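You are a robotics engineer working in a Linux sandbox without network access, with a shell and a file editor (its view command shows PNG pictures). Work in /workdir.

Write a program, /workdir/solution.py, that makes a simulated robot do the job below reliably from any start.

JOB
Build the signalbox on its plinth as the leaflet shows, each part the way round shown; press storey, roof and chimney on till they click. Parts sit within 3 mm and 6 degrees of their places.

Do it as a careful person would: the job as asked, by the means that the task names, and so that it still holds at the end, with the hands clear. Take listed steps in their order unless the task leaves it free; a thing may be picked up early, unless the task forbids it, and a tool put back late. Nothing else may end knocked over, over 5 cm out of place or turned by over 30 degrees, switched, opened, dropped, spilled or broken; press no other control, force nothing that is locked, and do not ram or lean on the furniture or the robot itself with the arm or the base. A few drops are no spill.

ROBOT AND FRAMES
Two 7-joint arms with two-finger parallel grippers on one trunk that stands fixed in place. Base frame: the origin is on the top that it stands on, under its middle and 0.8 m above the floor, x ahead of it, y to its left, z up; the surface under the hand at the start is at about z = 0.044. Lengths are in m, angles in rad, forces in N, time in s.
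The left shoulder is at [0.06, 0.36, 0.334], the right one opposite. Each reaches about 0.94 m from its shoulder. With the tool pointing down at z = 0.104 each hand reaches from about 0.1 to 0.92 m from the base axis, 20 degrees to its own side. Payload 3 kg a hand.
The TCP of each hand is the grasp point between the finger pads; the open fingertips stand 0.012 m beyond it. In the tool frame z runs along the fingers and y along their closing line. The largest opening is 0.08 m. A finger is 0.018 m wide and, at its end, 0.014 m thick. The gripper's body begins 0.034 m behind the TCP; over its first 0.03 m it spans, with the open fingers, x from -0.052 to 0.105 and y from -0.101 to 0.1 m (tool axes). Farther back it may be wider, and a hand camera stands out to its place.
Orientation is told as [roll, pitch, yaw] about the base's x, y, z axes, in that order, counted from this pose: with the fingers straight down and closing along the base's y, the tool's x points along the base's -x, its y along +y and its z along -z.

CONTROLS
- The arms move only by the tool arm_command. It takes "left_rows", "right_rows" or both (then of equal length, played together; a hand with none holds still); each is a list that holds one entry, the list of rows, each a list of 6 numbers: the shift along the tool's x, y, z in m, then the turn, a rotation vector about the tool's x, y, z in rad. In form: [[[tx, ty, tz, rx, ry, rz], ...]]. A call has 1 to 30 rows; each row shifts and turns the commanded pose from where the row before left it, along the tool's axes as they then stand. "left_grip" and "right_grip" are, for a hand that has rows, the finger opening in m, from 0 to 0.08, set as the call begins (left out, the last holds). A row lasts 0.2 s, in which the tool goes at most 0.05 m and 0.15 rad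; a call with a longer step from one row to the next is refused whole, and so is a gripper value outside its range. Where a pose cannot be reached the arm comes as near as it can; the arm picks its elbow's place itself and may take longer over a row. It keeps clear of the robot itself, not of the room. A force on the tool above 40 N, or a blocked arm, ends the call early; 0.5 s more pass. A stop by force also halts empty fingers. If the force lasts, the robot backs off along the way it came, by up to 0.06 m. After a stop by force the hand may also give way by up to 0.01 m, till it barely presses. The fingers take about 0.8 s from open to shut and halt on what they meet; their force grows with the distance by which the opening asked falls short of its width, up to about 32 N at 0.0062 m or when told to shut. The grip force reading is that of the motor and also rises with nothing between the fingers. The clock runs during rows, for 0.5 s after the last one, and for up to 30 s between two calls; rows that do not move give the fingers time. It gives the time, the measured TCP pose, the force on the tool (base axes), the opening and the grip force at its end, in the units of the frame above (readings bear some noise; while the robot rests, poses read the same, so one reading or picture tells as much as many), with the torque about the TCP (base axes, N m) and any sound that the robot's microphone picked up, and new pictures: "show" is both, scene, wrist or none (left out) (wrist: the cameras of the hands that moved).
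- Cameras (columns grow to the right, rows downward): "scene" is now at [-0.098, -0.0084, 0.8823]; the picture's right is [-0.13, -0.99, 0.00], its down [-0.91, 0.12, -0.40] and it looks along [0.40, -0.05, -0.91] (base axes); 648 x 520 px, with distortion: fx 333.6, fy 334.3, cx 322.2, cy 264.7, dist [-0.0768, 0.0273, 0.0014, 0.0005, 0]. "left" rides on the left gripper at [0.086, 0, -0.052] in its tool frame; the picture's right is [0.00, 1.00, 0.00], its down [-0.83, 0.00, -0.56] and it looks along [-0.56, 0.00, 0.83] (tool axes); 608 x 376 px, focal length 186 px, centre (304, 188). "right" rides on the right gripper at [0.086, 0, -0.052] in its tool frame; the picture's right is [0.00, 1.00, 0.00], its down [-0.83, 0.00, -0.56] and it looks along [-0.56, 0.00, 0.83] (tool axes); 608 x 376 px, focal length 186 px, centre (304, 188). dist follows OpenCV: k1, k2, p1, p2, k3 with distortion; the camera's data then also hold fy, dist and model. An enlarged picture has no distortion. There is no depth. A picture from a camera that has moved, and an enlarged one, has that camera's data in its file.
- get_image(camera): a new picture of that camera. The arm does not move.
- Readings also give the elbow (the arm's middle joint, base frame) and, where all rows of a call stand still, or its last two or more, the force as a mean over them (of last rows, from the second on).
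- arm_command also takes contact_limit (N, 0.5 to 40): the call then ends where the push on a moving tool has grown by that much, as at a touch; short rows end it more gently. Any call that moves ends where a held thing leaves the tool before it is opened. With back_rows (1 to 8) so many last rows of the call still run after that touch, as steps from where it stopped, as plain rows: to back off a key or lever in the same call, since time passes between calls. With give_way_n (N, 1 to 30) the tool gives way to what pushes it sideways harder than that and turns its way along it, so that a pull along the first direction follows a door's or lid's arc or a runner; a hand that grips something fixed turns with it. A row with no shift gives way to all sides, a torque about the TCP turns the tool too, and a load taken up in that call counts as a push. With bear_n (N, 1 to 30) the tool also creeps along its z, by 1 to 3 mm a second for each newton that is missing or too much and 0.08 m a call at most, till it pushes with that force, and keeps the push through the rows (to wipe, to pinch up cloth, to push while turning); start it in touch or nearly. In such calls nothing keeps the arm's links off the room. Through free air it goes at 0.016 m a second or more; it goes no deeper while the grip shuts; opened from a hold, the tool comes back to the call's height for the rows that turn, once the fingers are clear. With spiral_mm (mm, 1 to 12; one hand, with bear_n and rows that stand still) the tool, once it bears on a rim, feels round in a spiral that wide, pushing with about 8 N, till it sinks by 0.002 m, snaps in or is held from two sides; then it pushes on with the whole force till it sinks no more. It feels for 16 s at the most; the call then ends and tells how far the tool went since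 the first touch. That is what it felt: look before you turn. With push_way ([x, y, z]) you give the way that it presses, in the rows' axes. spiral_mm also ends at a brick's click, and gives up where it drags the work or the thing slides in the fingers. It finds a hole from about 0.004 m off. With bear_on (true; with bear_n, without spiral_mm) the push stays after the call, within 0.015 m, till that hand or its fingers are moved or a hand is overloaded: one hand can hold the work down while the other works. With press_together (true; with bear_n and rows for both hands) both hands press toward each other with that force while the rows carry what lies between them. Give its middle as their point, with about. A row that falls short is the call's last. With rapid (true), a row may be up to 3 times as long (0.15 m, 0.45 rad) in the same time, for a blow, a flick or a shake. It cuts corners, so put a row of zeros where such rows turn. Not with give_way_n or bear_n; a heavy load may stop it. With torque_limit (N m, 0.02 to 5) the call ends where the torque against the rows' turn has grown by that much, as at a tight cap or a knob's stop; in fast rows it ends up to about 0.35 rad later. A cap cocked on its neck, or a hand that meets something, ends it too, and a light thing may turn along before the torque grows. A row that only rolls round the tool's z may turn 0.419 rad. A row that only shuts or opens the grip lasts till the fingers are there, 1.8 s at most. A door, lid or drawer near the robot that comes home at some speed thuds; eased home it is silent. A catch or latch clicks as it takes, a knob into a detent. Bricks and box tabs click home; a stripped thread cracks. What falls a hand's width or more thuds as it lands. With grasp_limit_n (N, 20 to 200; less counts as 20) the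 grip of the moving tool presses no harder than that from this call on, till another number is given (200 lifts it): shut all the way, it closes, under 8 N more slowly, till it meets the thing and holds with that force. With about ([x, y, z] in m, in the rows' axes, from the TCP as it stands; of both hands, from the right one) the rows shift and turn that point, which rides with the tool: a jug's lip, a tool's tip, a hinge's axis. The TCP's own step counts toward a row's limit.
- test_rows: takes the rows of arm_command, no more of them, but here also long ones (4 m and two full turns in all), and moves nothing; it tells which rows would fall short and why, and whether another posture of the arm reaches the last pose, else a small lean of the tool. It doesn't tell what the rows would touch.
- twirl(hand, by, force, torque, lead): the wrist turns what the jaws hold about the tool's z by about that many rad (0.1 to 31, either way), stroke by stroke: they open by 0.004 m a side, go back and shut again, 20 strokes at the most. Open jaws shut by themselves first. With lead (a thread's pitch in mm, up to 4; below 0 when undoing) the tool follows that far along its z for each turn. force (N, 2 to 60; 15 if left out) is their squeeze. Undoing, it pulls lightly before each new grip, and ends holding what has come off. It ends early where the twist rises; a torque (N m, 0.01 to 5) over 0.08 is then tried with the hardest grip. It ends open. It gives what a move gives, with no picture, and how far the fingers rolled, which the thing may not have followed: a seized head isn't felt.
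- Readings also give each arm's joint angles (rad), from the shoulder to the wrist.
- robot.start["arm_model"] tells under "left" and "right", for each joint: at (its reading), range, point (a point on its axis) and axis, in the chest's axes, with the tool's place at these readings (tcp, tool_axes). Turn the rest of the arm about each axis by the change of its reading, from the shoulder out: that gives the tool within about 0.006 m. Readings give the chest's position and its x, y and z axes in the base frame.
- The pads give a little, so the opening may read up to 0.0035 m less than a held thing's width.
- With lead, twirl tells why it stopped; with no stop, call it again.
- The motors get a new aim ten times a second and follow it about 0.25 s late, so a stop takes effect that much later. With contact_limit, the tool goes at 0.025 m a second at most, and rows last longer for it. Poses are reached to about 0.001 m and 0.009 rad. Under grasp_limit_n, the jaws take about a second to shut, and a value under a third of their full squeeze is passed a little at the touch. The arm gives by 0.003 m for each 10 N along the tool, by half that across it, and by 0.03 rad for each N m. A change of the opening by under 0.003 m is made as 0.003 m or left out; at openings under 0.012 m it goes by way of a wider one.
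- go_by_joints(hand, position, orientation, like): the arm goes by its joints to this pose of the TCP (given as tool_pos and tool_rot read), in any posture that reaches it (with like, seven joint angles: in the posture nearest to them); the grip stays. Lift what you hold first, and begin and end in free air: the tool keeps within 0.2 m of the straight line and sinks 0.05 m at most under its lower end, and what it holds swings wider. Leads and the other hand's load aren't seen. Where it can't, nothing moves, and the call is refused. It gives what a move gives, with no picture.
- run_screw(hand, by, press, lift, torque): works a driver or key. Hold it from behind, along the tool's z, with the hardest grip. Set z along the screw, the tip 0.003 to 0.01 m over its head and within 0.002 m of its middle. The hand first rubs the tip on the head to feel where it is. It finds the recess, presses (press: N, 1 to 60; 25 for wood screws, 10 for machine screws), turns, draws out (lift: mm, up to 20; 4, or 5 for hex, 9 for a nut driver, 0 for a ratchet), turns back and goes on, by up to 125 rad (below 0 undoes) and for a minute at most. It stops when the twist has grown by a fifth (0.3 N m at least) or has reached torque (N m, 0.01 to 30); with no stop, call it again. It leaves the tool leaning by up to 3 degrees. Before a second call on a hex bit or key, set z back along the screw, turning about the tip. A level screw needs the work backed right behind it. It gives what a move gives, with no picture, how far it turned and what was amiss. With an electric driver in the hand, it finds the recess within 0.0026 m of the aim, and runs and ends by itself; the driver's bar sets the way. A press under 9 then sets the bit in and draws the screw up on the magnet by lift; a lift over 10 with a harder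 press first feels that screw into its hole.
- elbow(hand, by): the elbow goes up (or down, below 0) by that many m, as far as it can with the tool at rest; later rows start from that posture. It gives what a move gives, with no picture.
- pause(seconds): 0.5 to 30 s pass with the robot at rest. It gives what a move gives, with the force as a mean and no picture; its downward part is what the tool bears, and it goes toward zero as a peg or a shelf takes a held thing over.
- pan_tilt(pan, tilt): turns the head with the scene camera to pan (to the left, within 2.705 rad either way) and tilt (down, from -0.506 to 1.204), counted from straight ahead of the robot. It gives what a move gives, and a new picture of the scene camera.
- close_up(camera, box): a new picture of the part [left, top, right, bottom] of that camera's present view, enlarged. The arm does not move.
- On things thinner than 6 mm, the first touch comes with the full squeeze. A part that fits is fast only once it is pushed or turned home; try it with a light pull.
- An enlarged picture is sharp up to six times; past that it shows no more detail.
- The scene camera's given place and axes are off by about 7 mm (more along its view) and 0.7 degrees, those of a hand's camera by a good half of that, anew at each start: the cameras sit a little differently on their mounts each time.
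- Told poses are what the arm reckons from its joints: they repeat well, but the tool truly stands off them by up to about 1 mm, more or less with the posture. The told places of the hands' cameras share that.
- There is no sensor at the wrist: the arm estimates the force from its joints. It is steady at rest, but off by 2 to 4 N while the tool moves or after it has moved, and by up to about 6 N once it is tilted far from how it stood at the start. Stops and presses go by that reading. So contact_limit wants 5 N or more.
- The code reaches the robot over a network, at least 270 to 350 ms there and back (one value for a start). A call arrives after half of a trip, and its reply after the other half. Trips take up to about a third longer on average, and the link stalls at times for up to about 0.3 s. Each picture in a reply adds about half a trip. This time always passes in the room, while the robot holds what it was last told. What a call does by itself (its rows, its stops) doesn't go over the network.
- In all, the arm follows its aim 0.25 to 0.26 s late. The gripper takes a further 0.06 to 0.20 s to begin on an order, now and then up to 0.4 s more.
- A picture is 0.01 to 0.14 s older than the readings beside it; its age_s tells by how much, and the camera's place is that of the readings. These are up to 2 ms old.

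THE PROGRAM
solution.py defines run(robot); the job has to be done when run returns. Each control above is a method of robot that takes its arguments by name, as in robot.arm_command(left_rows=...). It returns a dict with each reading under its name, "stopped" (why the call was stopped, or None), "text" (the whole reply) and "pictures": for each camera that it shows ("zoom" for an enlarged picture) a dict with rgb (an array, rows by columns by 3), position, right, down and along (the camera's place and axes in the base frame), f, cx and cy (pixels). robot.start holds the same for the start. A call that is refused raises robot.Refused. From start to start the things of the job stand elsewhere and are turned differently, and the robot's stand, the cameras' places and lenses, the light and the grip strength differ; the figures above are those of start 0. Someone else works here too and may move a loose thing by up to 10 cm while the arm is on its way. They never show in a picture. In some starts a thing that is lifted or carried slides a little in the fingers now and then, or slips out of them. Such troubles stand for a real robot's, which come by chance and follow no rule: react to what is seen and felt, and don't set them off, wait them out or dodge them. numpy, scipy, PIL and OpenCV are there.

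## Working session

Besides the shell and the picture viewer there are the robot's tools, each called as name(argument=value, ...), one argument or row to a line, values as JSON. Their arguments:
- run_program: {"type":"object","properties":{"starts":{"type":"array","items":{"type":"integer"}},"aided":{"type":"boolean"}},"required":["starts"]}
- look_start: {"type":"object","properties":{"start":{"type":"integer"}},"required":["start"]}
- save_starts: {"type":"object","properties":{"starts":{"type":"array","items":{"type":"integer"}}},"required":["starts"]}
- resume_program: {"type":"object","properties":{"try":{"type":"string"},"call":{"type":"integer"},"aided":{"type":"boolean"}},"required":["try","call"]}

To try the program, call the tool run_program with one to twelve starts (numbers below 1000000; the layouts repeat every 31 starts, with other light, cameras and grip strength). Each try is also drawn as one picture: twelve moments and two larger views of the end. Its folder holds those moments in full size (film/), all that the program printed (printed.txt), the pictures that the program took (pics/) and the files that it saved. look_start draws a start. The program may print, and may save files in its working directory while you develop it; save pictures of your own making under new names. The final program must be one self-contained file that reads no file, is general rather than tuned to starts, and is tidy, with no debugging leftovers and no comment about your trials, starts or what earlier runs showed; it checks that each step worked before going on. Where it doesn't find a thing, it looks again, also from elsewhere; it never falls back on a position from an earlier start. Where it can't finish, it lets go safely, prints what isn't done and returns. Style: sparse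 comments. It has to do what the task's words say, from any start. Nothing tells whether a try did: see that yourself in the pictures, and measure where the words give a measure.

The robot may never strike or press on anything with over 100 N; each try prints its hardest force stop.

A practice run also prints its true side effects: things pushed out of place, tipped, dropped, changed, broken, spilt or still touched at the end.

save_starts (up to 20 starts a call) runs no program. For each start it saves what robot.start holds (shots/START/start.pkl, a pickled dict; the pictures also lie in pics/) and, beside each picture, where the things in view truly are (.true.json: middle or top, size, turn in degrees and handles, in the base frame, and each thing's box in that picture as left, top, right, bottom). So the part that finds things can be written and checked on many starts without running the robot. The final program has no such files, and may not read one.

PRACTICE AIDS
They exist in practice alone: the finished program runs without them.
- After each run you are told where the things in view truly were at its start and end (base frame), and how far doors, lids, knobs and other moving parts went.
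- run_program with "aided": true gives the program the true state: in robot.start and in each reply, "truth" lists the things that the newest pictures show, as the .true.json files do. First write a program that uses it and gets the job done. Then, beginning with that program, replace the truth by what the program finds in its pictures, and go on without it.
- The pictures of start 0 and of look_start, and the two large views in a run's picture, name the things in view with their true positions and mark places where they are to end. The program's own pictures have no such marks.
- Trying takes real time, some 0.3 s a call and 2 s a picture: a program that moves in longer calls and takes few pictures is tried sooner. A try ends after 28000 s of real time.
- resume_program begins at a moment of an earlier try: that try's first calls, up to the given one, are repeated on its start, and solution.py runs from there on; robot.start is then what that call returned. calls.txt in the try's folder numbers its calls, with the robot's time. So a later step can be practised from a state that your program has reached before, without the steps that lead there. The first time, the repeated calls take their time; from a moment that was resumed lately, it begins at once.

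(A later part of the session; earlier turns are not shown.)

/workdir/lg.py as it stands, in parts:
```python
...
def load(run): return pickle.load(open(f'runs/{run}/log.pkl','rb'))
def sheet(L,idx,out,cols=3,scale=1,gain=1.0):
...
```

```bash
cd /workdir && cat devhead.py dev.py m_plinth.py calib_dev.py lg.py; cat body.py 2>/dev/null
```

```text
import pickle
CAMERA=np.array([[0,-0.82678,-0.56254,0.0864],[1,0,0,0],[0,-0.56254,0.82678,-0.052],[0,0,0,1.]])
def room(K):
    return np.array([solid((-900,900),(-700,900),(-100,-24),K),solid((-251,549),(-222,98),(-24,-10),K),
        solid((126,546),(-86,108),(-10,-5),K),solid((126,546),(0,5),(0,302),K@shift(0,-0.086,-0.007)@rot_x(-30*DEG)),
        solid((200,480),(0,108),(-10,140),K),solid((60,900),(110,600),(-24,150),K),solid((380,650),(130,330),(-24,300),K),
        solid((-400,100),(110,250),(-24,20),K),
        solid((-900,900),(286,400),(-24,1200),K@rot_z(53.3*DEG)),solid((-76,100),(-52,52),(-10,62),K)])
class Dev(Rig):
    def __init__(s,robot):
        super().__init__(robot);s.log=[];s.truth={}
        s.take(robot.start)
    def take(s,r):
        for t in r.get('truth') or []:
            if 'size' in t: s.truth[t['name']]=t
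    def call(s,c,**a):
        r=super().call(c,**a);s.take(r)
        if r['stopped']: print('STOP',c,r['stopped'])
        return r
    def P(s,n): t=s.truth[n];return shift(*t['centre'])@rot_z(t['yaw']*DEG)
    def scene(s,skip=()):
        B=[]
        for n,t in s.truth.items():
            if n in skip or t['centre'][0]>0.53 or any(k in n for k in('leaflet','board','plinth')): continue
            h=np.array(t['size'])*500
            if t['tilt']>5: h[:2]=max(h) if t['tilt']>60 else h[:2];h[2]=(t['foot_top_z'][1]-t['foot_top_z'][0])*500
            B.append(solid((-h[0],h[0]),(-h[1],h[1]),(-h[2],h[2]),s.P(n)))
        return np.vstack([room(s.K),B])
    def shot(s,arm,P,rad,tag):
        q=apply(inv(arm.tool@CAMERA),P);u=q[:2]/q[2]*186.2+(304,188);r=max(rad/q[2]*186.2,32)
        box=np.clip([u[0]-r*1.617,u[1]-r,u[0]+r*1.617,u[1]+r],0,[608,376,608,376])
        p=s.call('close_up',camera=arm.name,box=[int(round(b)) for b in box])['pictures']['zoom']
        s.log.append(dict(tag=tag,cam=arm.name,pic=p,TL=s.left.tool,TR=s.right.tool,wl=s.left.width,wr=s.right.width,truth=dict(s.truth)))
    def views(s,arm,P,rad,tag,n,dist=0.2,pitches=(0.5,0.1,-0.25),skip=()):
        G=[];D=[]
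        for yaw in np.arange(16)*np.pi/8:
            for pitch in pitches:
                T=rot_z(yaw)@rot_y(pitch)@DOWN;C=T@CAMERA;T[:3,3]=P-C[:3,2]*dist-C[:3,3];G.append(T);D.append(C[:3,2])
        sc=s.scene(skip);q,m=arm.reach(G,sc);ok=(m>0.015)&(arm.kin.slack(q)>0.12);q=q[ok];D=np.array(D)[ok]
        print(tag,arm.name,ok.sum(),'views')
        if not ok.any(): return
        pick=[int(np.argmin(D[:,2]))]
        while len(pick)<min(n,len(q)): pick.append(int(np.argmin((D@D[pick].T).max(1))))
        while pick:
            k=min(pick,key=lambda k:np.abs(q[k]-arm.q).sum());pick.remove(k)
            try: arm.travel(q[k],sc)
            except Trouble as e: print('trouble',e);continue
            if np.abs(arm.q-q[k]).max()>0.05: print('posture off',np.round(arm.q-q[k],2))
            s.shot(arm,P,rad,tag)
    def park(s,arm):
        y=0.36 if arm is s.left else -0.36
        T=shift(0.27,y*1.0,0.62)@rot_z(-np.sign(y)*0.3)@DOWN
        q,m=arm.reach([T],s.scene());print('park',q,m);arm.travel(q[0],s.scene())
    def save(s): pickle.dump(s.log,open('log.pkl','wb'))
import pickle,sys,os
exec(open('/workdir/src/a_geom.py').read())
np.set_printoptions(precision=3,suppress=True,linewidth=160)
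def load(run): return pickle.load(open(f'/workdir/runs/{run}/log.pkl','rb'))
class V:
    def __init__(s,l):
        p=l['pic'];s.l=l;s.hand=l['cam'];s.rgb=p['rgb'];s.f=p['f'];s.c=np.array([p['cx'],p['cy']])-HALF
        C=np.eye(4);C[:3,:3]=Rotation.from_matrix(np.c_[p['right'],p['down'],p['along']]).as_matrix();C[:3,3]=p['position'];s.told=C
        s.img=cv2.GaussianBlur(np.sqrt(s.rgb.astype(np.float32)/255+0.01),(0,0),0.8);s.fix=np.eye(4)
    @property
    def T(s): return s.told@s.fix
    def proj(s,P):
        q=apply(inv(s.T),P);return q[:,:2]/q[:,2:]*s.f+s.c
    def ray(s,uv): return s.T[:3,:3]@np.r_[(np.array(uv)-s.c)/s.f,1]
HALF=0.5
def visible(sh,T,v):
    eye=apply(inv(T),v.T[:3,3]);t,_=sh.cast(eye,sh.points)
    d=np.linalg.norm(sh.points-eye,axis=1)
    ok=(1-t)*d<0.3*MM
    to=eye-sh.points
    sil=(sh.normal_a*to).sum(1)*(sh.normal_b*to).sum(1)<0
    return ok&(~sh.smooth|sil)
def draw(v,items,scale=2,crop=True,gain=1.4,margin=25):
    im=cv2.resize(np.clip(255*(v.rgb[...,::-1]/255.)**(1/gain),0,255).astype(np.uint8),None,fx=scale,fy=scale,interpolation=cv2.INTER_CUBIC)
    allp=[]
    for sh,T in items:
        ok=visible(sh,T,v);uv=(v.proj(apply(T,sh.points[ok]))+0.5)*scale-0.5;allp.append(uv)
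        for u in uv:
            if abs(u).max()<1e4: cv2.circle(im,(int(u[0]*16),int(u[1]*16)),14,(255,255,0),-1,cv2.LINE_AA,4)
    if crop:
        a=np.vstack(allp);lo=np.clip(a.min(0)-margin,0,None).astype(int);hi=(a.max(0)+margin).astype(int)
        im=im[lo[1]:hi[1],lo[0]:hi[0]]
    return im
def tile(ims,out,W=1800):
    rows=[[]];w=0
    for i in ims:
        if i.size==0: continue
        if w+i.shape[1]>W and rows[-1]: rows.append([]);w=0
        rows[-1].append(i);w+=i.shape[1]
    Wm=max(sum(i.shape[1] for i in r) for r in rows)
    M=np.zeros((sum(max(i.shape[0] for i in r) for r in rows),Wm,3),np.uint8);y=0
    for r in rows:
        x=0
        for i in r: M[y:y+i.shape[0],x:x+i.shape[1]]=i;x+=i.shape[1]
        y+=max(i.shape[0] for i in r)
    cv2.imwrite(out,M)
def match(v,P,D,R):
    u=v.proj(P);t=unit(v.proj(P+D*1e-4)-u);n=np.c_[-t[:,1],t[:,0]]
    s=np.arange(-R-2,R+2.01,1.0)
    g=u[:,None,None]+s[None,:,None,None]*n[:,None,None]+np.array([-3,-1.5,0,1.5,3])[None,None,:,None]*t[:,None,None]
    g=g.reshape(len(P),-1,2).astype(np.float32)
    pr=cv2.remap(v.img,g[...,0],g[...,1],cv2.INTER_LINEAR,borderMode=cv2.BORDER_REPLICATE).reshape(len(P),len(s),5,3).mean(2)
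    e=np.linalg.norm(pr[:,2:]-pr[:,:-2],axis=2);s=s[1:-1]
    pk=(e[:,1:-1]>=e[:,:-2])&(e[:,1:-1]>e[:,2:])
    sc=np.where(pk,np.minimum(e[:,1:-1],0.12)*np.exp(-0.5*(s[1:-1]/(0.55*R))**2),0)
    k=sc.argmax(1)+1;i=np.arange(len(P))
    a,b,c=e[i,k-1],e[i,k],e[i,k+1]
    off=s[k]+np.clip(0.5*(a-c)/np.minimum(a-2*b+c,-1e-9),-.5,.5)
    w=np.clip((b-0.012)/0.04,0,1)*(sc.max(1)>0)*(u>3).all(1)*(u<np.array(v.rgb.shape[1::-1])-4).all(1)
    return u+off[:,None]*n,n,w
def bundle(make,par,free,T,views,Rs,calib=(),jitter=0,verbose=True,prior=1.0):
    """make(par)->pieces. Fits pose, free params, camera fixes, optional per-view jitter."""
    par=dict(par);hands=list(calib)
    for R in Rs:
        pcs=make(par);sh=Shape(pcs,2.0)
        # derivative of edge points wrt params through the corners of their pieces
        dP=[]
        if free:
            V0=[p[0] for p in pcs]
            own=np.zeros(len(sh.points),int);ia=own.copy();ib=own.copy();fr=np.zeros(len(own));best=np.full(len(own),1e9)
            Pm=sh.points/MM
            for k,vv in enumerate(V0):
                near=np.where(((Pm>=vv.min(0)-1e-4)&(Pm<=vv.max(0)+1e-4)).all(1))[0]
                for i,j in itertools.combinations(range(len(vv)),2):
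                    r=vv[j]-vv[i];L2=r@r
                    if L2<1e-12 or not len(near): continue
                    c=near[np.abs(sh.runs[near]@r)>np.sqrt(L2)*(1-1e-6)]
                    if not len(c): continue
                    f=(Pm[c]-vv[i])@r/L2;d=np.linalg.norm(Pm[c]-vv[i]-f[:,None]*r,axis=1)+10*((f<0)|(f>1))
                    m=d<best[c]-1e-7;c2=c[m];best[c2]=d[m];own[c2]=k;ia[c2]=i;ib[c2]=j;fr[c2]=f[m]
            off=np.cumsum([0]+[len(x) for x in V0]);A0=np.vstack(V0)
            for name in free:
                dV=(np.vstack([p[0] for p in make({**par,name:par[name]+0.01})])-A0)/0.01
                dP.append((dV[off[own]+ia]*(1-fr[:,None])+dV[off[own]+ib]*fr[:,None])*MM)
        nv=len(views);NP=6+len(free)+6*len(hands)+(3*nv if jitter else 0)
        Js,rs,ws=[],[],[]
        for vi,v in enumerate(views):
            ok=visible(sh,T,v);P=apply(T,sh.points[ok]);D=sh.runs[ok]@T[:3,:3].T
            Rv=max(2,int(round(R*MM*v.f/np.linalg.norm(T[:3,3]-v.T[:3,3]))))
            q,n,w=match(v,P,D,Rv)
            C=v.T;pc=apply(inv(C),P);u=v.proj(P)
            gc=np.c_[n*v.f/pc[:,2:],-(n*pc[:,:2]).sum(1)*v.f/pc[:,2]**2];g=gc@C[:3,:3].T
            J=np.zeros((len(P),NP));J[:,:3]=g;J[:,3:6]=np.cross(P-T[:3,3],g)
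            for k,d in enumerate(dP): J[:,6+k]=(g*(d[ok]@T[:3,:3].T)).sum(1)
            if v.hand in hands:
                o=6+len(free)+6*hands.index(v.hand);J[:,o:o+3]=-gc;J[:,o+3:o+6]=-np.cross(pc,gc)
            if jitter: o=NP-3*nv+3*vi;J[:,o:o+3]=-g
            Js.append(J);rs.append(((q-u)*n).sum(1));ws.append(np.c_[w,np.full(len(w),max(0.6,Rv/3))])
        J=np.vstack(Js);r=np.concatenate(rs);w,sg=np.vstack(ws).T
        pri=np.r_[[1e2]*3,[1]*3,[prior]*len(free),([1/0.005**2]*3+[1/0.01**2]*3)*len(hands),[1/(jitter or 1)**2]*(3*nv if jitter else 0)]
        x0=np.zeros(NP)
        for hi,hh in enumerate(hands):
            fx=[v.fix for v in views if v.hand==hh][0];o=6+len(free)+6*hi;x0[o:o+6]=np.r_[fx[:3,3],turn_of(fx)]
        if jitter: x0[-3*nv:]=np.concatenate([getattr(v,'jit',np.zeros(3)) for v in views])
        x=np.zeros(NP)
        for it in range(5):
            W=w/(1+((r-J@x)/sg)**2)**2/sg**2
            x=np.linalg.solve((J.T*W)@J+np.diag(pri),J.T@(W*r)-pri*x0)
        T=nudge(T,x[:6])
        for k,name in enumerate(free): par[name]+=x[6+k]
        for vi,v in enumerate(views):
            if v.hand in hands: o=6+len(free)+6*hands.index(v.hand);v.fix=v.fix@pose(x[o:o+3],x[o+3:o+6])
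            if jitter: o=NP-3*nv+3*vi;v.told[:3,3]+=x[o:o+3];v.jit=x0[o:o+3]+x[o:o+3]
    if verbose:
        res=r-J@x;print('inl',(w*(abs(res)<1)).sum()/len(w),'med',np.median(abs(res[w>0.5])),'T',T[:3,3]*1e3,Rotation.from_matrix(T[:3,:3]).as_euler('xyz',True))
        print({k:round(float(par[k]),2) for k in free})
    return T,par
FIX1={'left':pose(np.array([2.33,.45,-7.8])*MM,np.array([.40,.32,-.41])*DEG),'right':pose(np.array([-1.81,3.2,0])*MM,np.array([.107,.308,.054])*DEG)}
def V1(l):
    v=V(l);v.fix=FIX1.get(v.hand,np.eye(4));return v
def onplane(v,uv,n,d):
    r=v.ray(uv);o=v.T[:3,3];n=np.array(n,float);return o+r*(d-n@o)/(n@r)
def tri(obs):
    A=np.zeros((3,3));b=np.zeros(3)
    for v,uv in obs:
        r=unit(v.ray(uv));M=np.eye(3)-np.outer(r,r);A+=M;b+=M@v.T[:3,3]
    return np.linalg.solve(A,b)
def ortho(v,T,z,xr,yr,res=0.2,step=10,gain=1.3):
    X,Y=np.meshgrid(np.arange(*xr,res),np.arange(yr[1],yr[0],-res))
    uv=v.proj(apply(T,np.c_[X.ravel(),Y.ravel(),np.full(X.size,z)]*MM)).reshape(*X.shape,2).astype(np.float32)
    im=cv2.remap(np.clip(255*(v.rgb[...,::-1]/255.)**(1/gain),0,255).astype(np.uint8),uv[...,0],uv[...,1],cv2.INTER_CUBIC)
    for x in range(int(np.ceil(xr[0]/step))*step,xr[1],step):
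        c=int((x-xr[0])/res);cv2.line(im,(c,0),(c,8),(0,255,255));cv2.putText(im,str(x),(c-8,20),0,0.35,(0,255,255));im[::6,c]=(0,255,255)
    for y in range(int(np.ceil(yr[0]/step))*step,yr[1],step):
        c=min(int((yr[1]-y)/res),len(im)-1);cv2.line(im,(0,c),(8,c),(0,255,255));cv2.putText(im,str(y),(10,c+4),0,0.35,(0,255,255));im[c,::6]=(0,255,255)
    return im
exec(open('/workdir/src/c_arm.py').read())
from dev import *
def taper(xs,ys,z0,z1,c,colour):
    a=np.array(list(itertools.product(xs,ys,[z0,z1-c])),float)
    b=np.array(list(itertools.product((xs[0]+c*0.5,xs[1]-c*0.5),(ys[0]+c*0.5,ys[1]-c*0.5),[z1])),float)
    return np.vstack([a,b]),colour
def make(p):
    post=[block((p['px0'],p['px1']),(p['py0'],p['py1']),(0,p['h']),1)]
    post+=[block((p['lx'],p['px0']),(p['gy1'],p['py1']),(0,p['h2']),1),block((p['lx'],p['gx0']),(p['ly'],p['gy0']),(0,p['h2']),1)]
    post+=[block((p['gx1'],p['px1']),(p['ly'],p['py0']),(0,p['h2']),1)]
    return [block((p['x0'],p['x0']+170),(-48,48),(-8,0),1)]+mirrored(post)+rim((p['sx0'],p['sx1']),(p['sy0'],p['sy1']),(0,p['sh']),p['sw'],1)
par=dict(x0=-73,px0=48.6,px1=57,py0=22.6,py1=31.2,h=62,h2=61,lx=45.5,ly=19.5,gy1=27.6,gy0=22.6,gx1=53.6,gx0=48.6,sx0=60,sx1=89,sy0=-40.5,sy1=32,sh=4,sw=2.5)
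if __name__=='__main__':
    L=load('005_start1');vs=[V(l) for l in L if l['cam']=='left' and l['pic']['f']>300]
    for v in vs: v.fix=pose(np.array([2,0.8,-4])*MM,np.array([0.45,0.35,-0.5])*DEG)
    T=shift(0.429,0.030,0.022)@rot_z(-np.pi/2)
    T,p=bundle(make,par,[],T,vs,[3,3,2,2,2],calib=['left'])
    T,p=bundle(make,par,['x0','px1','py1','h','sx0','sx1','sy0','sy1'],T,vs,[2,2,1.5,1,1],calib=['left'],jitter=0.0005)
    T,p=bundle(make,p,list(par),T,vs,[1,1,1,1],calib=['left'],jitter=0.0005)
    print(vs[0].fix[:3,3]*1e3,turn_of(vs[0].fix)/DEG,[v.jit*1e3 for v in vs])
    sh=Shape(make(p),2)
    tile([draw(v,[(sh,T)],2) for v in (vs[1],vs[3])],'v/a.png')
    L=load('006_start1');vs=[V(l) for l in L[6:12]]
    for v in vs: v.fix=pose(np.array([-1.5,2.5,0])*MM,np.array([0,0.24,-0.26])*DEG)
    T=shift(0.429,0.030,0.022)@rot_z(-np.pi/2)
    T,p=bundle(make,p,[],T,vs,[4,4,3,3,2,2,2,1,1],calib=['right'],jitter=0.0005)
    print(vs[0].fix[:3,3]*1e3,turn_of(vs[0].fix)/DEG,[v.jit*1e3 for v in vs])
from dev import *
from scipy.optimize import least_squares
def sift_calib(vs,verbose=True):
    sift=cv2.SIFT_create(contrastThreshold=0.02);F=[]
    for v in vs:
        g=cv2.cvtColor(v.rgb,cv2.COLOR_RGB2GRAY);k,d=sift.detectAndCompute(g,None)
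        uv=np.array([a.pt for a in k])-0.25
        F.append((np.c_[(uv-v.c)/v.f,np.ones(len(uv))],d))
    M=[];bf=cv2.BFMatcher()
    for i,j in itertools.combinations(range(len(vs)),2):
        if np.linalg.norm(vs[i].told[:3,3]-vs[j].told[:3,3])<0.02: continue
        for a,b in bf.knnMatch(F[i][1],F[j][1],k=2):
            if a.distance<0.7*b.distance: M.append((i,j,*F[i][0][a.queryIdx],*F[j][0][a.trainIdx]))
    M=np.array(M);I=M[:,0].astype(int);Jx=M[:,1].astype(int);fs=np.array([v.f for v in vs]);told=np.array([v.told for v in vs])
    def res(x,full=False):
        C=told@pose(x[:3],x[3:6]);C[:,:3,3]+=x[6:].reshape(-1,3)
        a=unit(np.einsum('nij,nj->ni',C[I,:3,:3],M[:,2:5]));b=unit(np.einsum('nij,nj->ni',C[Jx,:3,:3],M[:,5:8]))
        n=np.cross(a,b);base=C[Jx,:3,3]-C[I,:3,3];n2=(n*n).sum(1)
        s=(np.cross(base,b)*n).sum(1)/n2;t=(np.cross(base,a)*n).sum(1)/n2
        d=(base*n).sum(1)/np.sqrt(n2)
        e=d/np.hypot(s/fs[I],t/fs[Jx])
        return (e,s,t) if full else e
    x=np.zeros(6+3*len(vs));e,s,t=res(x,True);keep=(s>0.12)&(t>0.12)&(s<0.8)&(abs(e)<25)
    for sc in (5,1.5,0.5):
        f=lambda x:np.r_[res(x)[keep],x[:3]/0.004*sc,x[3:6]/0.008*sc,x[6:]/0.0002*sc]
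        x=least_squares(f,x,loss='cauchy',f_scale=sc,x_scale=1e-3).x
    e=res(x)[keep]
    if verbose: print(len(e),'matches; inl',(abs(e)<1).mean(),'med',np.median(abs(e)),'fix mm',x[:3]*1e3,'deg',x[3:6]/DEG,'jit',abs(x[6:]).max()*1e3)
    for v in vs: v.fix=pose(x[:3],x[3:6])
    return x[:6]
if __name__=='__main__':
    L=load('005_start1');vs=[V(l) for l in L if l['cam']=='left']
    sift_calib(vs);sift_calib([v for v in vs if v.f<300]);sift_calib([v for v in vs if v.f>300])
    L=load('006_start1')
    sift_calib([V(l) for l in L[6:31]]);sift_calib([V(l) for l in L[35:52]])
import pickle,cv2,numpy as np,sys
def load(run): return pickle.load(open(f'runs/{run}/log.pkl','rb'))
def sheet(L,idx,out,cols=3,scale=1,gain=1.0):
    ims=[L[i]['pic']['rgb'][...,::-1] for i in idx]
    h=max(i.shape[0] for i in ims); w=max(i.shape[1] for i in ims)
    rows=(len(ims)+cols-1)//cols
    M=np.zeros((rows*h,cols*w,3),np.uint8)
    for k,i in enumerate(ims):
        r,c=divmod(k,cols); M[r*h:r*h+i.shape[0],c*w:c*w+i.shape[1]]=np.clip(255*(i/255.)**(1/gain),0,255)
        cv2.putText(M,f"{idx[k]} {L[idx[k]].get('tag','')}",(c*w+4,r*h+14),0,0.45,(0,255,255),1)
    if scale!=1: M=cv2.resize(M,None,fx=scale,fy=scale,interpolation=cv2.INTER_AREA if scale<1 else cv2.INTER_CUBIC)
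    cv2.imwrite(out,M)
def run(robot):
    d=Dev(robot);L,R=d.left,d.right
    d.K=shift(0.4293,0.0792,0.024)@rot_z(-np.pi/2)
    C=lambda n:np.array(d.truth[n]['centre'])
    try:
        d.park(R)
        d.views(L,apply(d.K,(0.012,0,0.02)),0.09,'plinth',5,0.25)
        d.views(L,C('glazed storey'),0.07,'storey',7,0.21)
        d.views(L,C('slate roof'),0.07,'roof',6,0.21)
        d.views(L,C('lever frame'),0.035,'lever',6,0.18)
        d.views(L,C('green staircase'),0.05,'stairs',6,0.19)
        d.views(L,C('black model heater'),0.03,'heater',4,0.18)
        d.views(L,C('brick chimney'),0.025,'chimney',4,0.18)
        d.views(L,np.array([0.43,0.26,0.044]),0.09,'walls',5,0.22)
        d.park(L)
        d.views(R,apply(d.K,(0.012,0,0.02)),0.09,'plinth',5,0.25)
        d.views(R,C('plank floor'),0.07,'floor',6,0.2)
        for n,dz,w in (('plank floor',0.001,0.064),('glazed storey',0.016,0.058),('slate roof',-0.003,0.07)):
            A=R if n!='slate roof' else L;B=A.other
            d.park(B)
            sc=d.scene([n]);G=[d.P(n)@shift(z=dz)@rot_z(a)@DOWN for a in (0,np.pi)]
            q,m=A.reach([shift(z=0.08)@g for g in G],d.scene());k=int(np.argmax(m+0.01*A.kin.slack(q)));print(n,m,A.reach(G,sc)[1])
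            A.travel(q[k],d.scene());A.move(G[k],step=0.01,contact_limit=10);A.grip(0);print('w',A.width)
            A.move(shift(z=0.12)@G[k]);A.load=np.array([solid((-65,65),(-36,36),(-20,50))])
            d.shot(A,apply(A.tool,(0,0,0.01)),0.075,'held '+n)
            sg=1 if A is R else -1
            Tq=[shift(0.32,-0.06*sg,0.4)@rot_z(sg*np.pi/2)@rot_y(-np.pi/2+0.2)@rot_z(a)@DOWN for a in (0,np.pi/2,np.pi,-np.pi/2)]
            q2,m=A.reach(Tq,sc);print('show',m);k2=int(np.argmax(m));A.travel(q2[k2],sc)
            P=apply(A.tool,(0,0,0.015));G2=[];D=[]
            for yaw in np.arange(16)*np.pi/8:
                for pitch in (-1.5,-1.2,-0.9,-0.6,-0.3):
                    T=rot_z(yaw)@rot_y(pitch)@DOWN;Cc=T@CAMERA;T[:3,3]=P-Cc[:3,2]*0.27-Cc[:3,3]
                    if Cc[:3,2]@A.tool[:3,2]<-0.3: G2.append(T);D.append(Cc[:3,2])
            qq,m=B.reach(G2,sc);ok=m>0.01;qq=qq[ok];D=np.array(D)[ok];print('under',ok.sum())
            if ok.any():
                pick=[int(np.argmin(D@A.tool[:3,2]))]
                while len(pick)<min(4,len(qq)): pick.append(int(np.argmin((D@D[pick].T).max(1))))
                for j in pick:
                    try: B.travel(qq[j],sc);d.shot(B,P,0.07,'under '+n)
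                    except Trouble as e: print(e)
                d.park(B)
            A.travel(q[k],sc);A.move(G[k],step=0.01,contact_limit=10);A.grip(0.08);A.load=A.load[:0];A.move(shift(z=0.1)@G[k])
    finally:
        d.save()
```

```bash
cd /workdir && python3 -c "
from lg import *
L=load('008_start19')
for i,l in enumerate(L): print(i,l['tag'],l['cam'],round(l['pic']['f']),l['pic']['rgb'].shape)
for k,t in L[-1]['truth'].items(): print(k,t)
sheet(L,[i for i,l in enumerate(L) if l['tag']=='storey'],'v/a.png',3,1,1.2)
sheet(L,[i for i,l in enumerate(L) if l['tag']=='roof'],'v/b.png',3,1,1.2)
"; cat runs/008_start19/printed.txt | tail -30
```

```text
0 plinth left 522 (376, 608, 3)
1 plinth left 522 (376, 608, 3)
2 plinth left 522 (376, 608, 3)
3 plinth left 522 (376, 608, 3)
4 plinth left 522 (376, 608, 3)
5 storey left 563 (376, 608, 3)
6 storey left 563 (376, 608, 3)
7 storey left 563 (376, 608, 3)
8 storey left 563 (376, 608, 3)
9 storey left 563 (376, 608, 3)
10 storey left 565 (376, 608, 3)
11 storey left 563 (376, 608, 3)
12 roof left 560 (376, 608, 3)
13 roof left 563 (376, 608, 3)
14 roof left 565 (376, 608, 3)
15 roof left 563 (376, 608, 3)
16 roof left 563 (376, 608, 3)
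17 roof left 565 (376, 608, 3)
18 lever left 968 (376, 608, 3)
19 lever left 968 (376, 608, 3)
20 lever left 959 (376, 608, 3)
21 lever left 959 (376, 608, 3)
22 lever left 968 (376, 608, 3)
23 lever left 968 (376, 608, 3)
24 stairs left 714 (376, 608, 3)
25 stairs left 712 (376, 608, 3)
26 stairs left 712 (376, 608, 3)
27 stairs left 716 (376, 608, 3)
28 stairs left 712 (376, 608, 3)
29 stairs left 712 (376, 608, 3)
30 heater left 1094 (376, 608, 3)
31 heater left 1088 (376, 608, 3)
32 heater left 1094 (376, 608, 3)
33 heater left 1094 (376, 608, 3)
34 chimney left 1088 (376, 608, 3)
35 chimney left 1088 (376, 608, 3)
36 chimney left 1088 (376, 608, 3)
37 chimney left 1094 (376, 608, 3)
38 walls left 458 (376, 608, 3)
39 walls left 458 (376, 608, 3)
40 walls left 460 (376, 608, 3)
41 walls left 458 (376, 608, 3)
42 walls left 460 (376, 608, 3)
43 plinth right 522 (376, 608, 3)
44 plinth right 522 (376, 608, 3)
45 plinth right 522 (376, 608, 3)
46 plinth right 519 (376, 608, 3)
47 plinth right 522 (376, 608, 3)
48 floor right 538 (376, 608, 3)
49 floor right 534 (376, 608, 3)
50 floor right 538 (376, 608, 3)
51 floor right 538 (376, 608, 3)
52 floor right 536 (376, 608, 3)
long blind wall {'name': 'long blind wall', 'centre': [0.497, 0.26, 0.044], 'size': [0.097, 0.004, 0.06], 'yaw': -90.0, 'tilt': 0, 'foot_top_z': [0.014, 0.074]}
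short blind wall {'name': 'short blind wall', 'centre': [0.407, 0.26, 0.044], 'size': [0.045, 0.004, 0.06], 'yaw': -90.0, 'tilt': 0, 'foot_top_z': [0.014, 0.074]}
door wall {'name': 'door wall', 'centre': [0.362, 0.26, 0.044], 'size': [0.045, 0.004, 0.06], 'yaw': -90.0, 'tilt': 0, 'foot_top_z': [0.014, 0.074]}
window wall {'name': 'window wall', 'centre': [0.452, 0.26, 0.044], 'size': [0.097, 0.004, 0.06], 'yaw': -90.0, 'tilt': 0, 'foot_top_z': [0.014, 0.074]}
plank floor {'name': 'plank floor', 'centre': [0.231, 0.288, 0.023], 'size': [0.116, 0.064, 0.018], 'yaw': 42.0, 'tilt': 0, 'foot_top_z': [0.014, 0.032]}
lever frame {'name': 'lever frame', 'centre': [0.163, 0.045, 0.02], 'size': [0.056, 0.012, 0.039], 'yaw': 29.0, 'tilt': 0, 'foot_top_z': [0.0, 0.039]}
black model heater {'name': 'black model heater', 'centre': [0.257, -0.31, 0.036], 'size': [0.013, 0.013, 0.044], 'yaw': -90.0, 'tilt': 0, 'foot_top_z': [0.014, 0.058]}
green staircase {'name': 'green staircase', 'centre': [0.215, -0.255, 0.046], 'size': [0.022, 0.066, 0.064], 'yaw': -114.0, 'tilt': 0, 'foot_top_z': [0.014, 0.078]}
glazed storey {'name': 'glazed storey', 'centre': [0.3, 0.151, 0.042], 'size': [0.112, 0.058, 0.056], 'yaw': -137.0, 'tilt': 0, 'foot_top_z': [0.014, 0.07]}
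slate roof {'name': 'slate roof', 'centre': [0.26, -0.094, 0.031], 'size': [0.124, 0.07, 0.034], 'yaw': -175.0, 'tilt': 0, 'foot_top_z': [0.014, 0.048]}
brick chimney {'name': 'brick chimney', 'centre': [0.233, -0.356, 0.022], 'size': [0.016, 0.016, 0.04], 'yaw': 100.0, 'tilt': 87, 'foot_top_z': [0.013, 0.031]}
pipe with the small wire loop {'name': 'pipe with the small wire loop', 'centre': [0.613, -0.105, 0.071], 'size': [0.2, 0.024, 0.039], 'yaw': -90.0, 'tilt': 0, 'foot_top_z': [0.051, 0.091]}
tied bundle of pipes {'name': 'tied bundle of pipes', 'centre': [0.577, -0.116, 0.072], 'size': [0.215, 0.049, 0.041], 'yaw': -90.0, 'tilt': 0, 'foot_top_z': [0.051, 0.092]}
model yard hut {'name': 'model yard hut', 'centre': [0.691, -0.086, 0.075], 'size': [0.05, 0.044, 0.063], 'yaw': -90.0, 'tilt': 0, 'foot_top_z': [0.044, 0.107]}
yellow wagon {'name': 'yellow wagon', 'centre': [0.594, -0.122, 0.04], 'size': [0.285, 0.095, 0.047], 'yaw': -90.0, 'tilt': 0, 'foot_top_z': [0.016, 0.063]}
model goods shed {'name': 'model goods shed', 'centre': [0.755, -0.15, 0.085], 'size': [0.225, 0.066, 0.081], 'yaw': -90.0, 'tilt': 0, 'foot_top_z': [0.044, 0.125]}
stone plinth {'name': 'stone plinth', 'centre': [0.429, 0.068, 0.049], 'size': [0.17, 0.096, 0.07], 'yaw': -90.0, 'tilt': 0, 'foot_top_z': [0.014, 0.084]}
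signalbox kit board {'name': 'signalbox kit board', 'centre': [0.367, -0.07, 0.015], 'size': [0.8, 0.32, 0.029], 'yaw': -90.0, 'tilt': 0, 'foot_top_z': [0.0, 0.029]}
leaflet {'name': 'leaflet', 'centre': [0.44, -0.257, 0.147], 'size': [0.42, 0.193, 0.265], 'yaw': -90.0, 'tilt': 0, 'foot_top_z': [0.014, 0.279]}
red tape gun {'name': 'red tape gun', 'centre': [0.054, 0.26, -0.201], 'size': [0.307, 0.125, 0.058], 'yaw': 0.0, 'tilt': 0, 'foot_top_z': [-0.23, -0.172], 'handles': [[-0.04, 0.243, -0.201]]}
grey pipe {'name': 'grey pipe', 'centre': [0.565, -0.421, 0.063], 'size': [0.215, 0.023, 0.022], 'yaw': -90.0, 'tilt': 0, 'foot_top_z': [0.052, 0.074]}
pipe with the wire sling {'name': 'pipe with the wire sling', 'centre': [0.589, -0.423, 0.092], 'size': [0.215, 0.023, 0.081], 'yaw': -90.0, 'tilt': 0, 'foot_top_z': [0.052, 0.132]}
           ~~~~~~~~~~~~^^
Refused: it found no way there; nothing moved

During handling of the above exception, another exception occurred:

Traceback (most recent call last):
  File "solution.py", line 561, in run
    A.travel(q[k],d.scene());A.move(G[k],step=0.01,contact_limit=10);A.grip(0);print('w',A.width)
    ~~~~~~~~^^^^^^^^^^^^^^^^
  File "solution.py", line 420, in travel
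    self._swing(a, b)
    ~~~~~~~~~~~^^^^^^
  File "solution.py", line 441, in _swing
    self._swing((a + b) / 2, b, depth + 1)
    ~~~~~~~~~~~^^^^^^^^^^^^^^^^^^^^^^^^^^^
  File "solution.py", line 440, in _swing
    self._swing(a, (a + b) / 2, depth + 1)
    ~~~~~~~~~~~^^^^^^^^^^^^^^^^^^^^^^^^^^^
  File "solution.py", line 441, in _swing
    self._swing((a + b) / 2, b, depth + 1)
    ~~~~~~~~~~~^^^^^^^^^^^^^^^^^^^^^^^^^^^
  File "solution.py", line 434, in _swing
    raise Trouble('the %s arm refused its way' % self.name)
<run_path>.Trouble: the right arm refused its way
```

View /workdir/v/a.png

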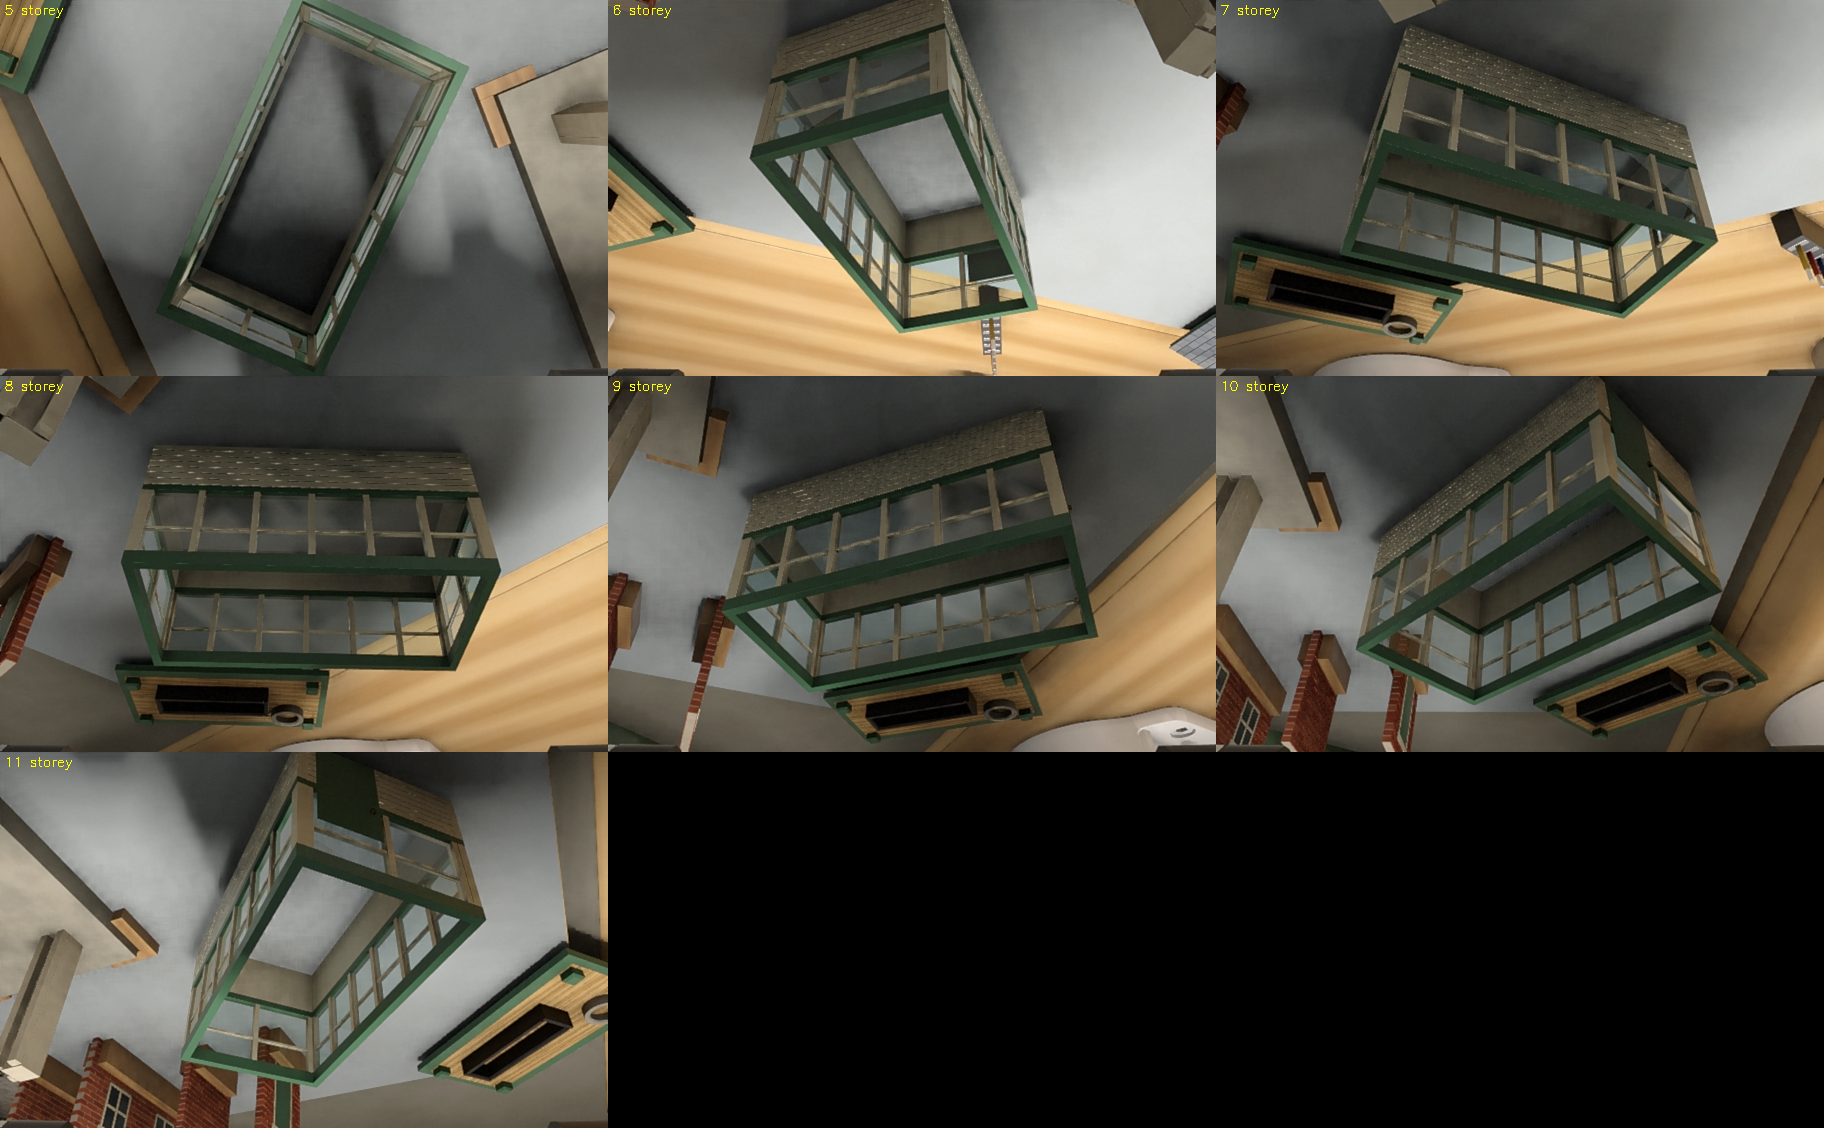

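View /workdir/v/b.png

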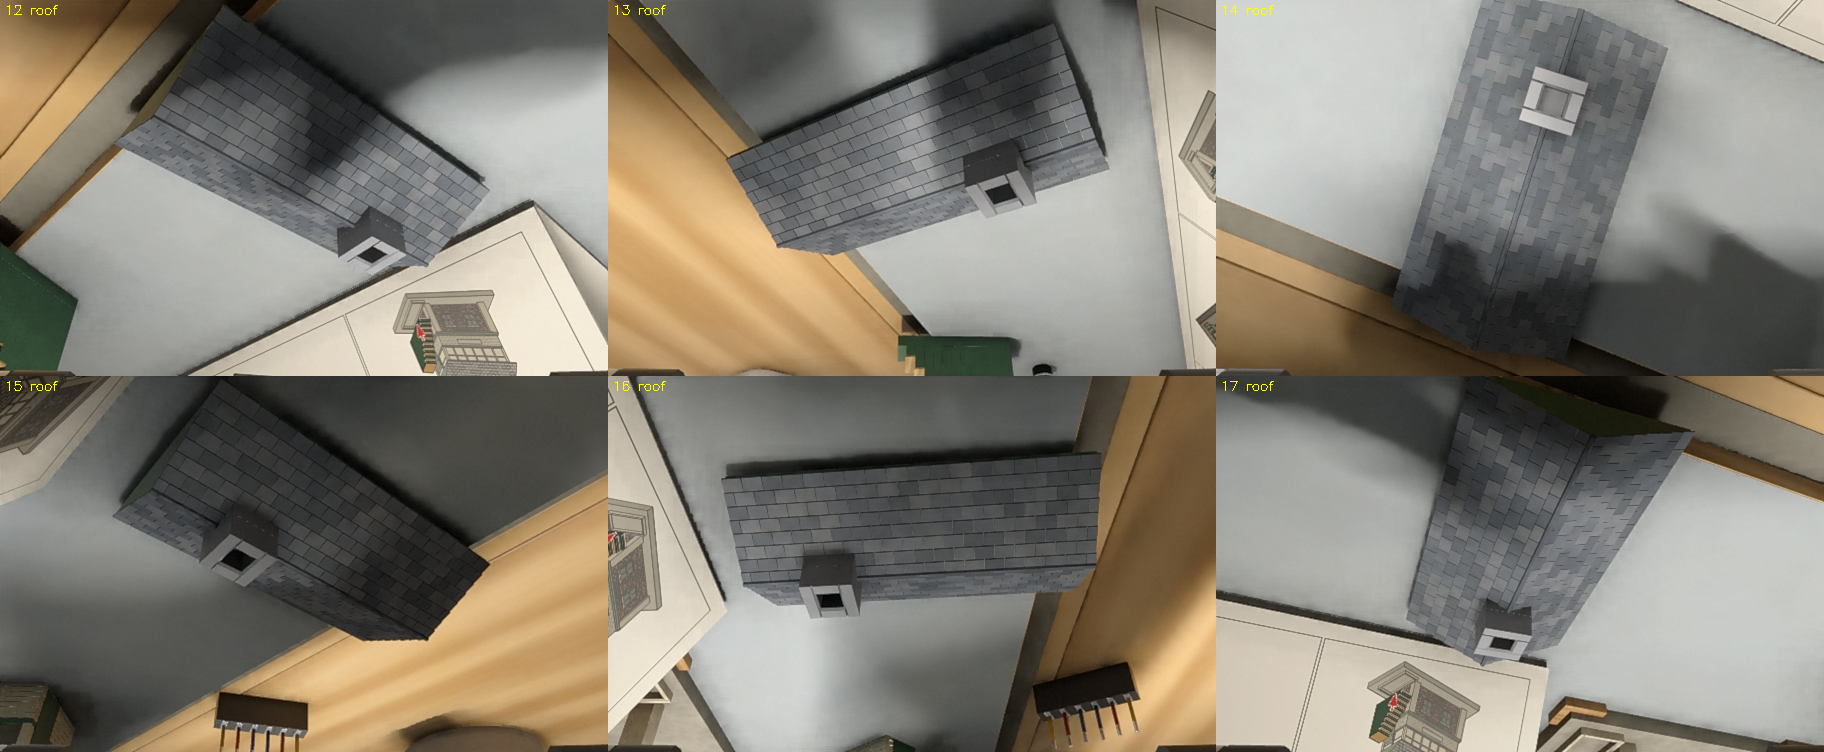

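```bash
cd /workdir && python3 -c "
from lg import *
L=load('008_start19')
sheet(L,[i for i,l in enumerate(L) if l['tag'] in('lever','stairs')],'v/a.png',3,1,1.3)
sheet(L,[i for i,l in enumerate(L) if l['tag'] in ('heater','chimney')]+[48,49,50,51],'v/b.png',3,1,1.3)
"
```

```text
(no output)
```

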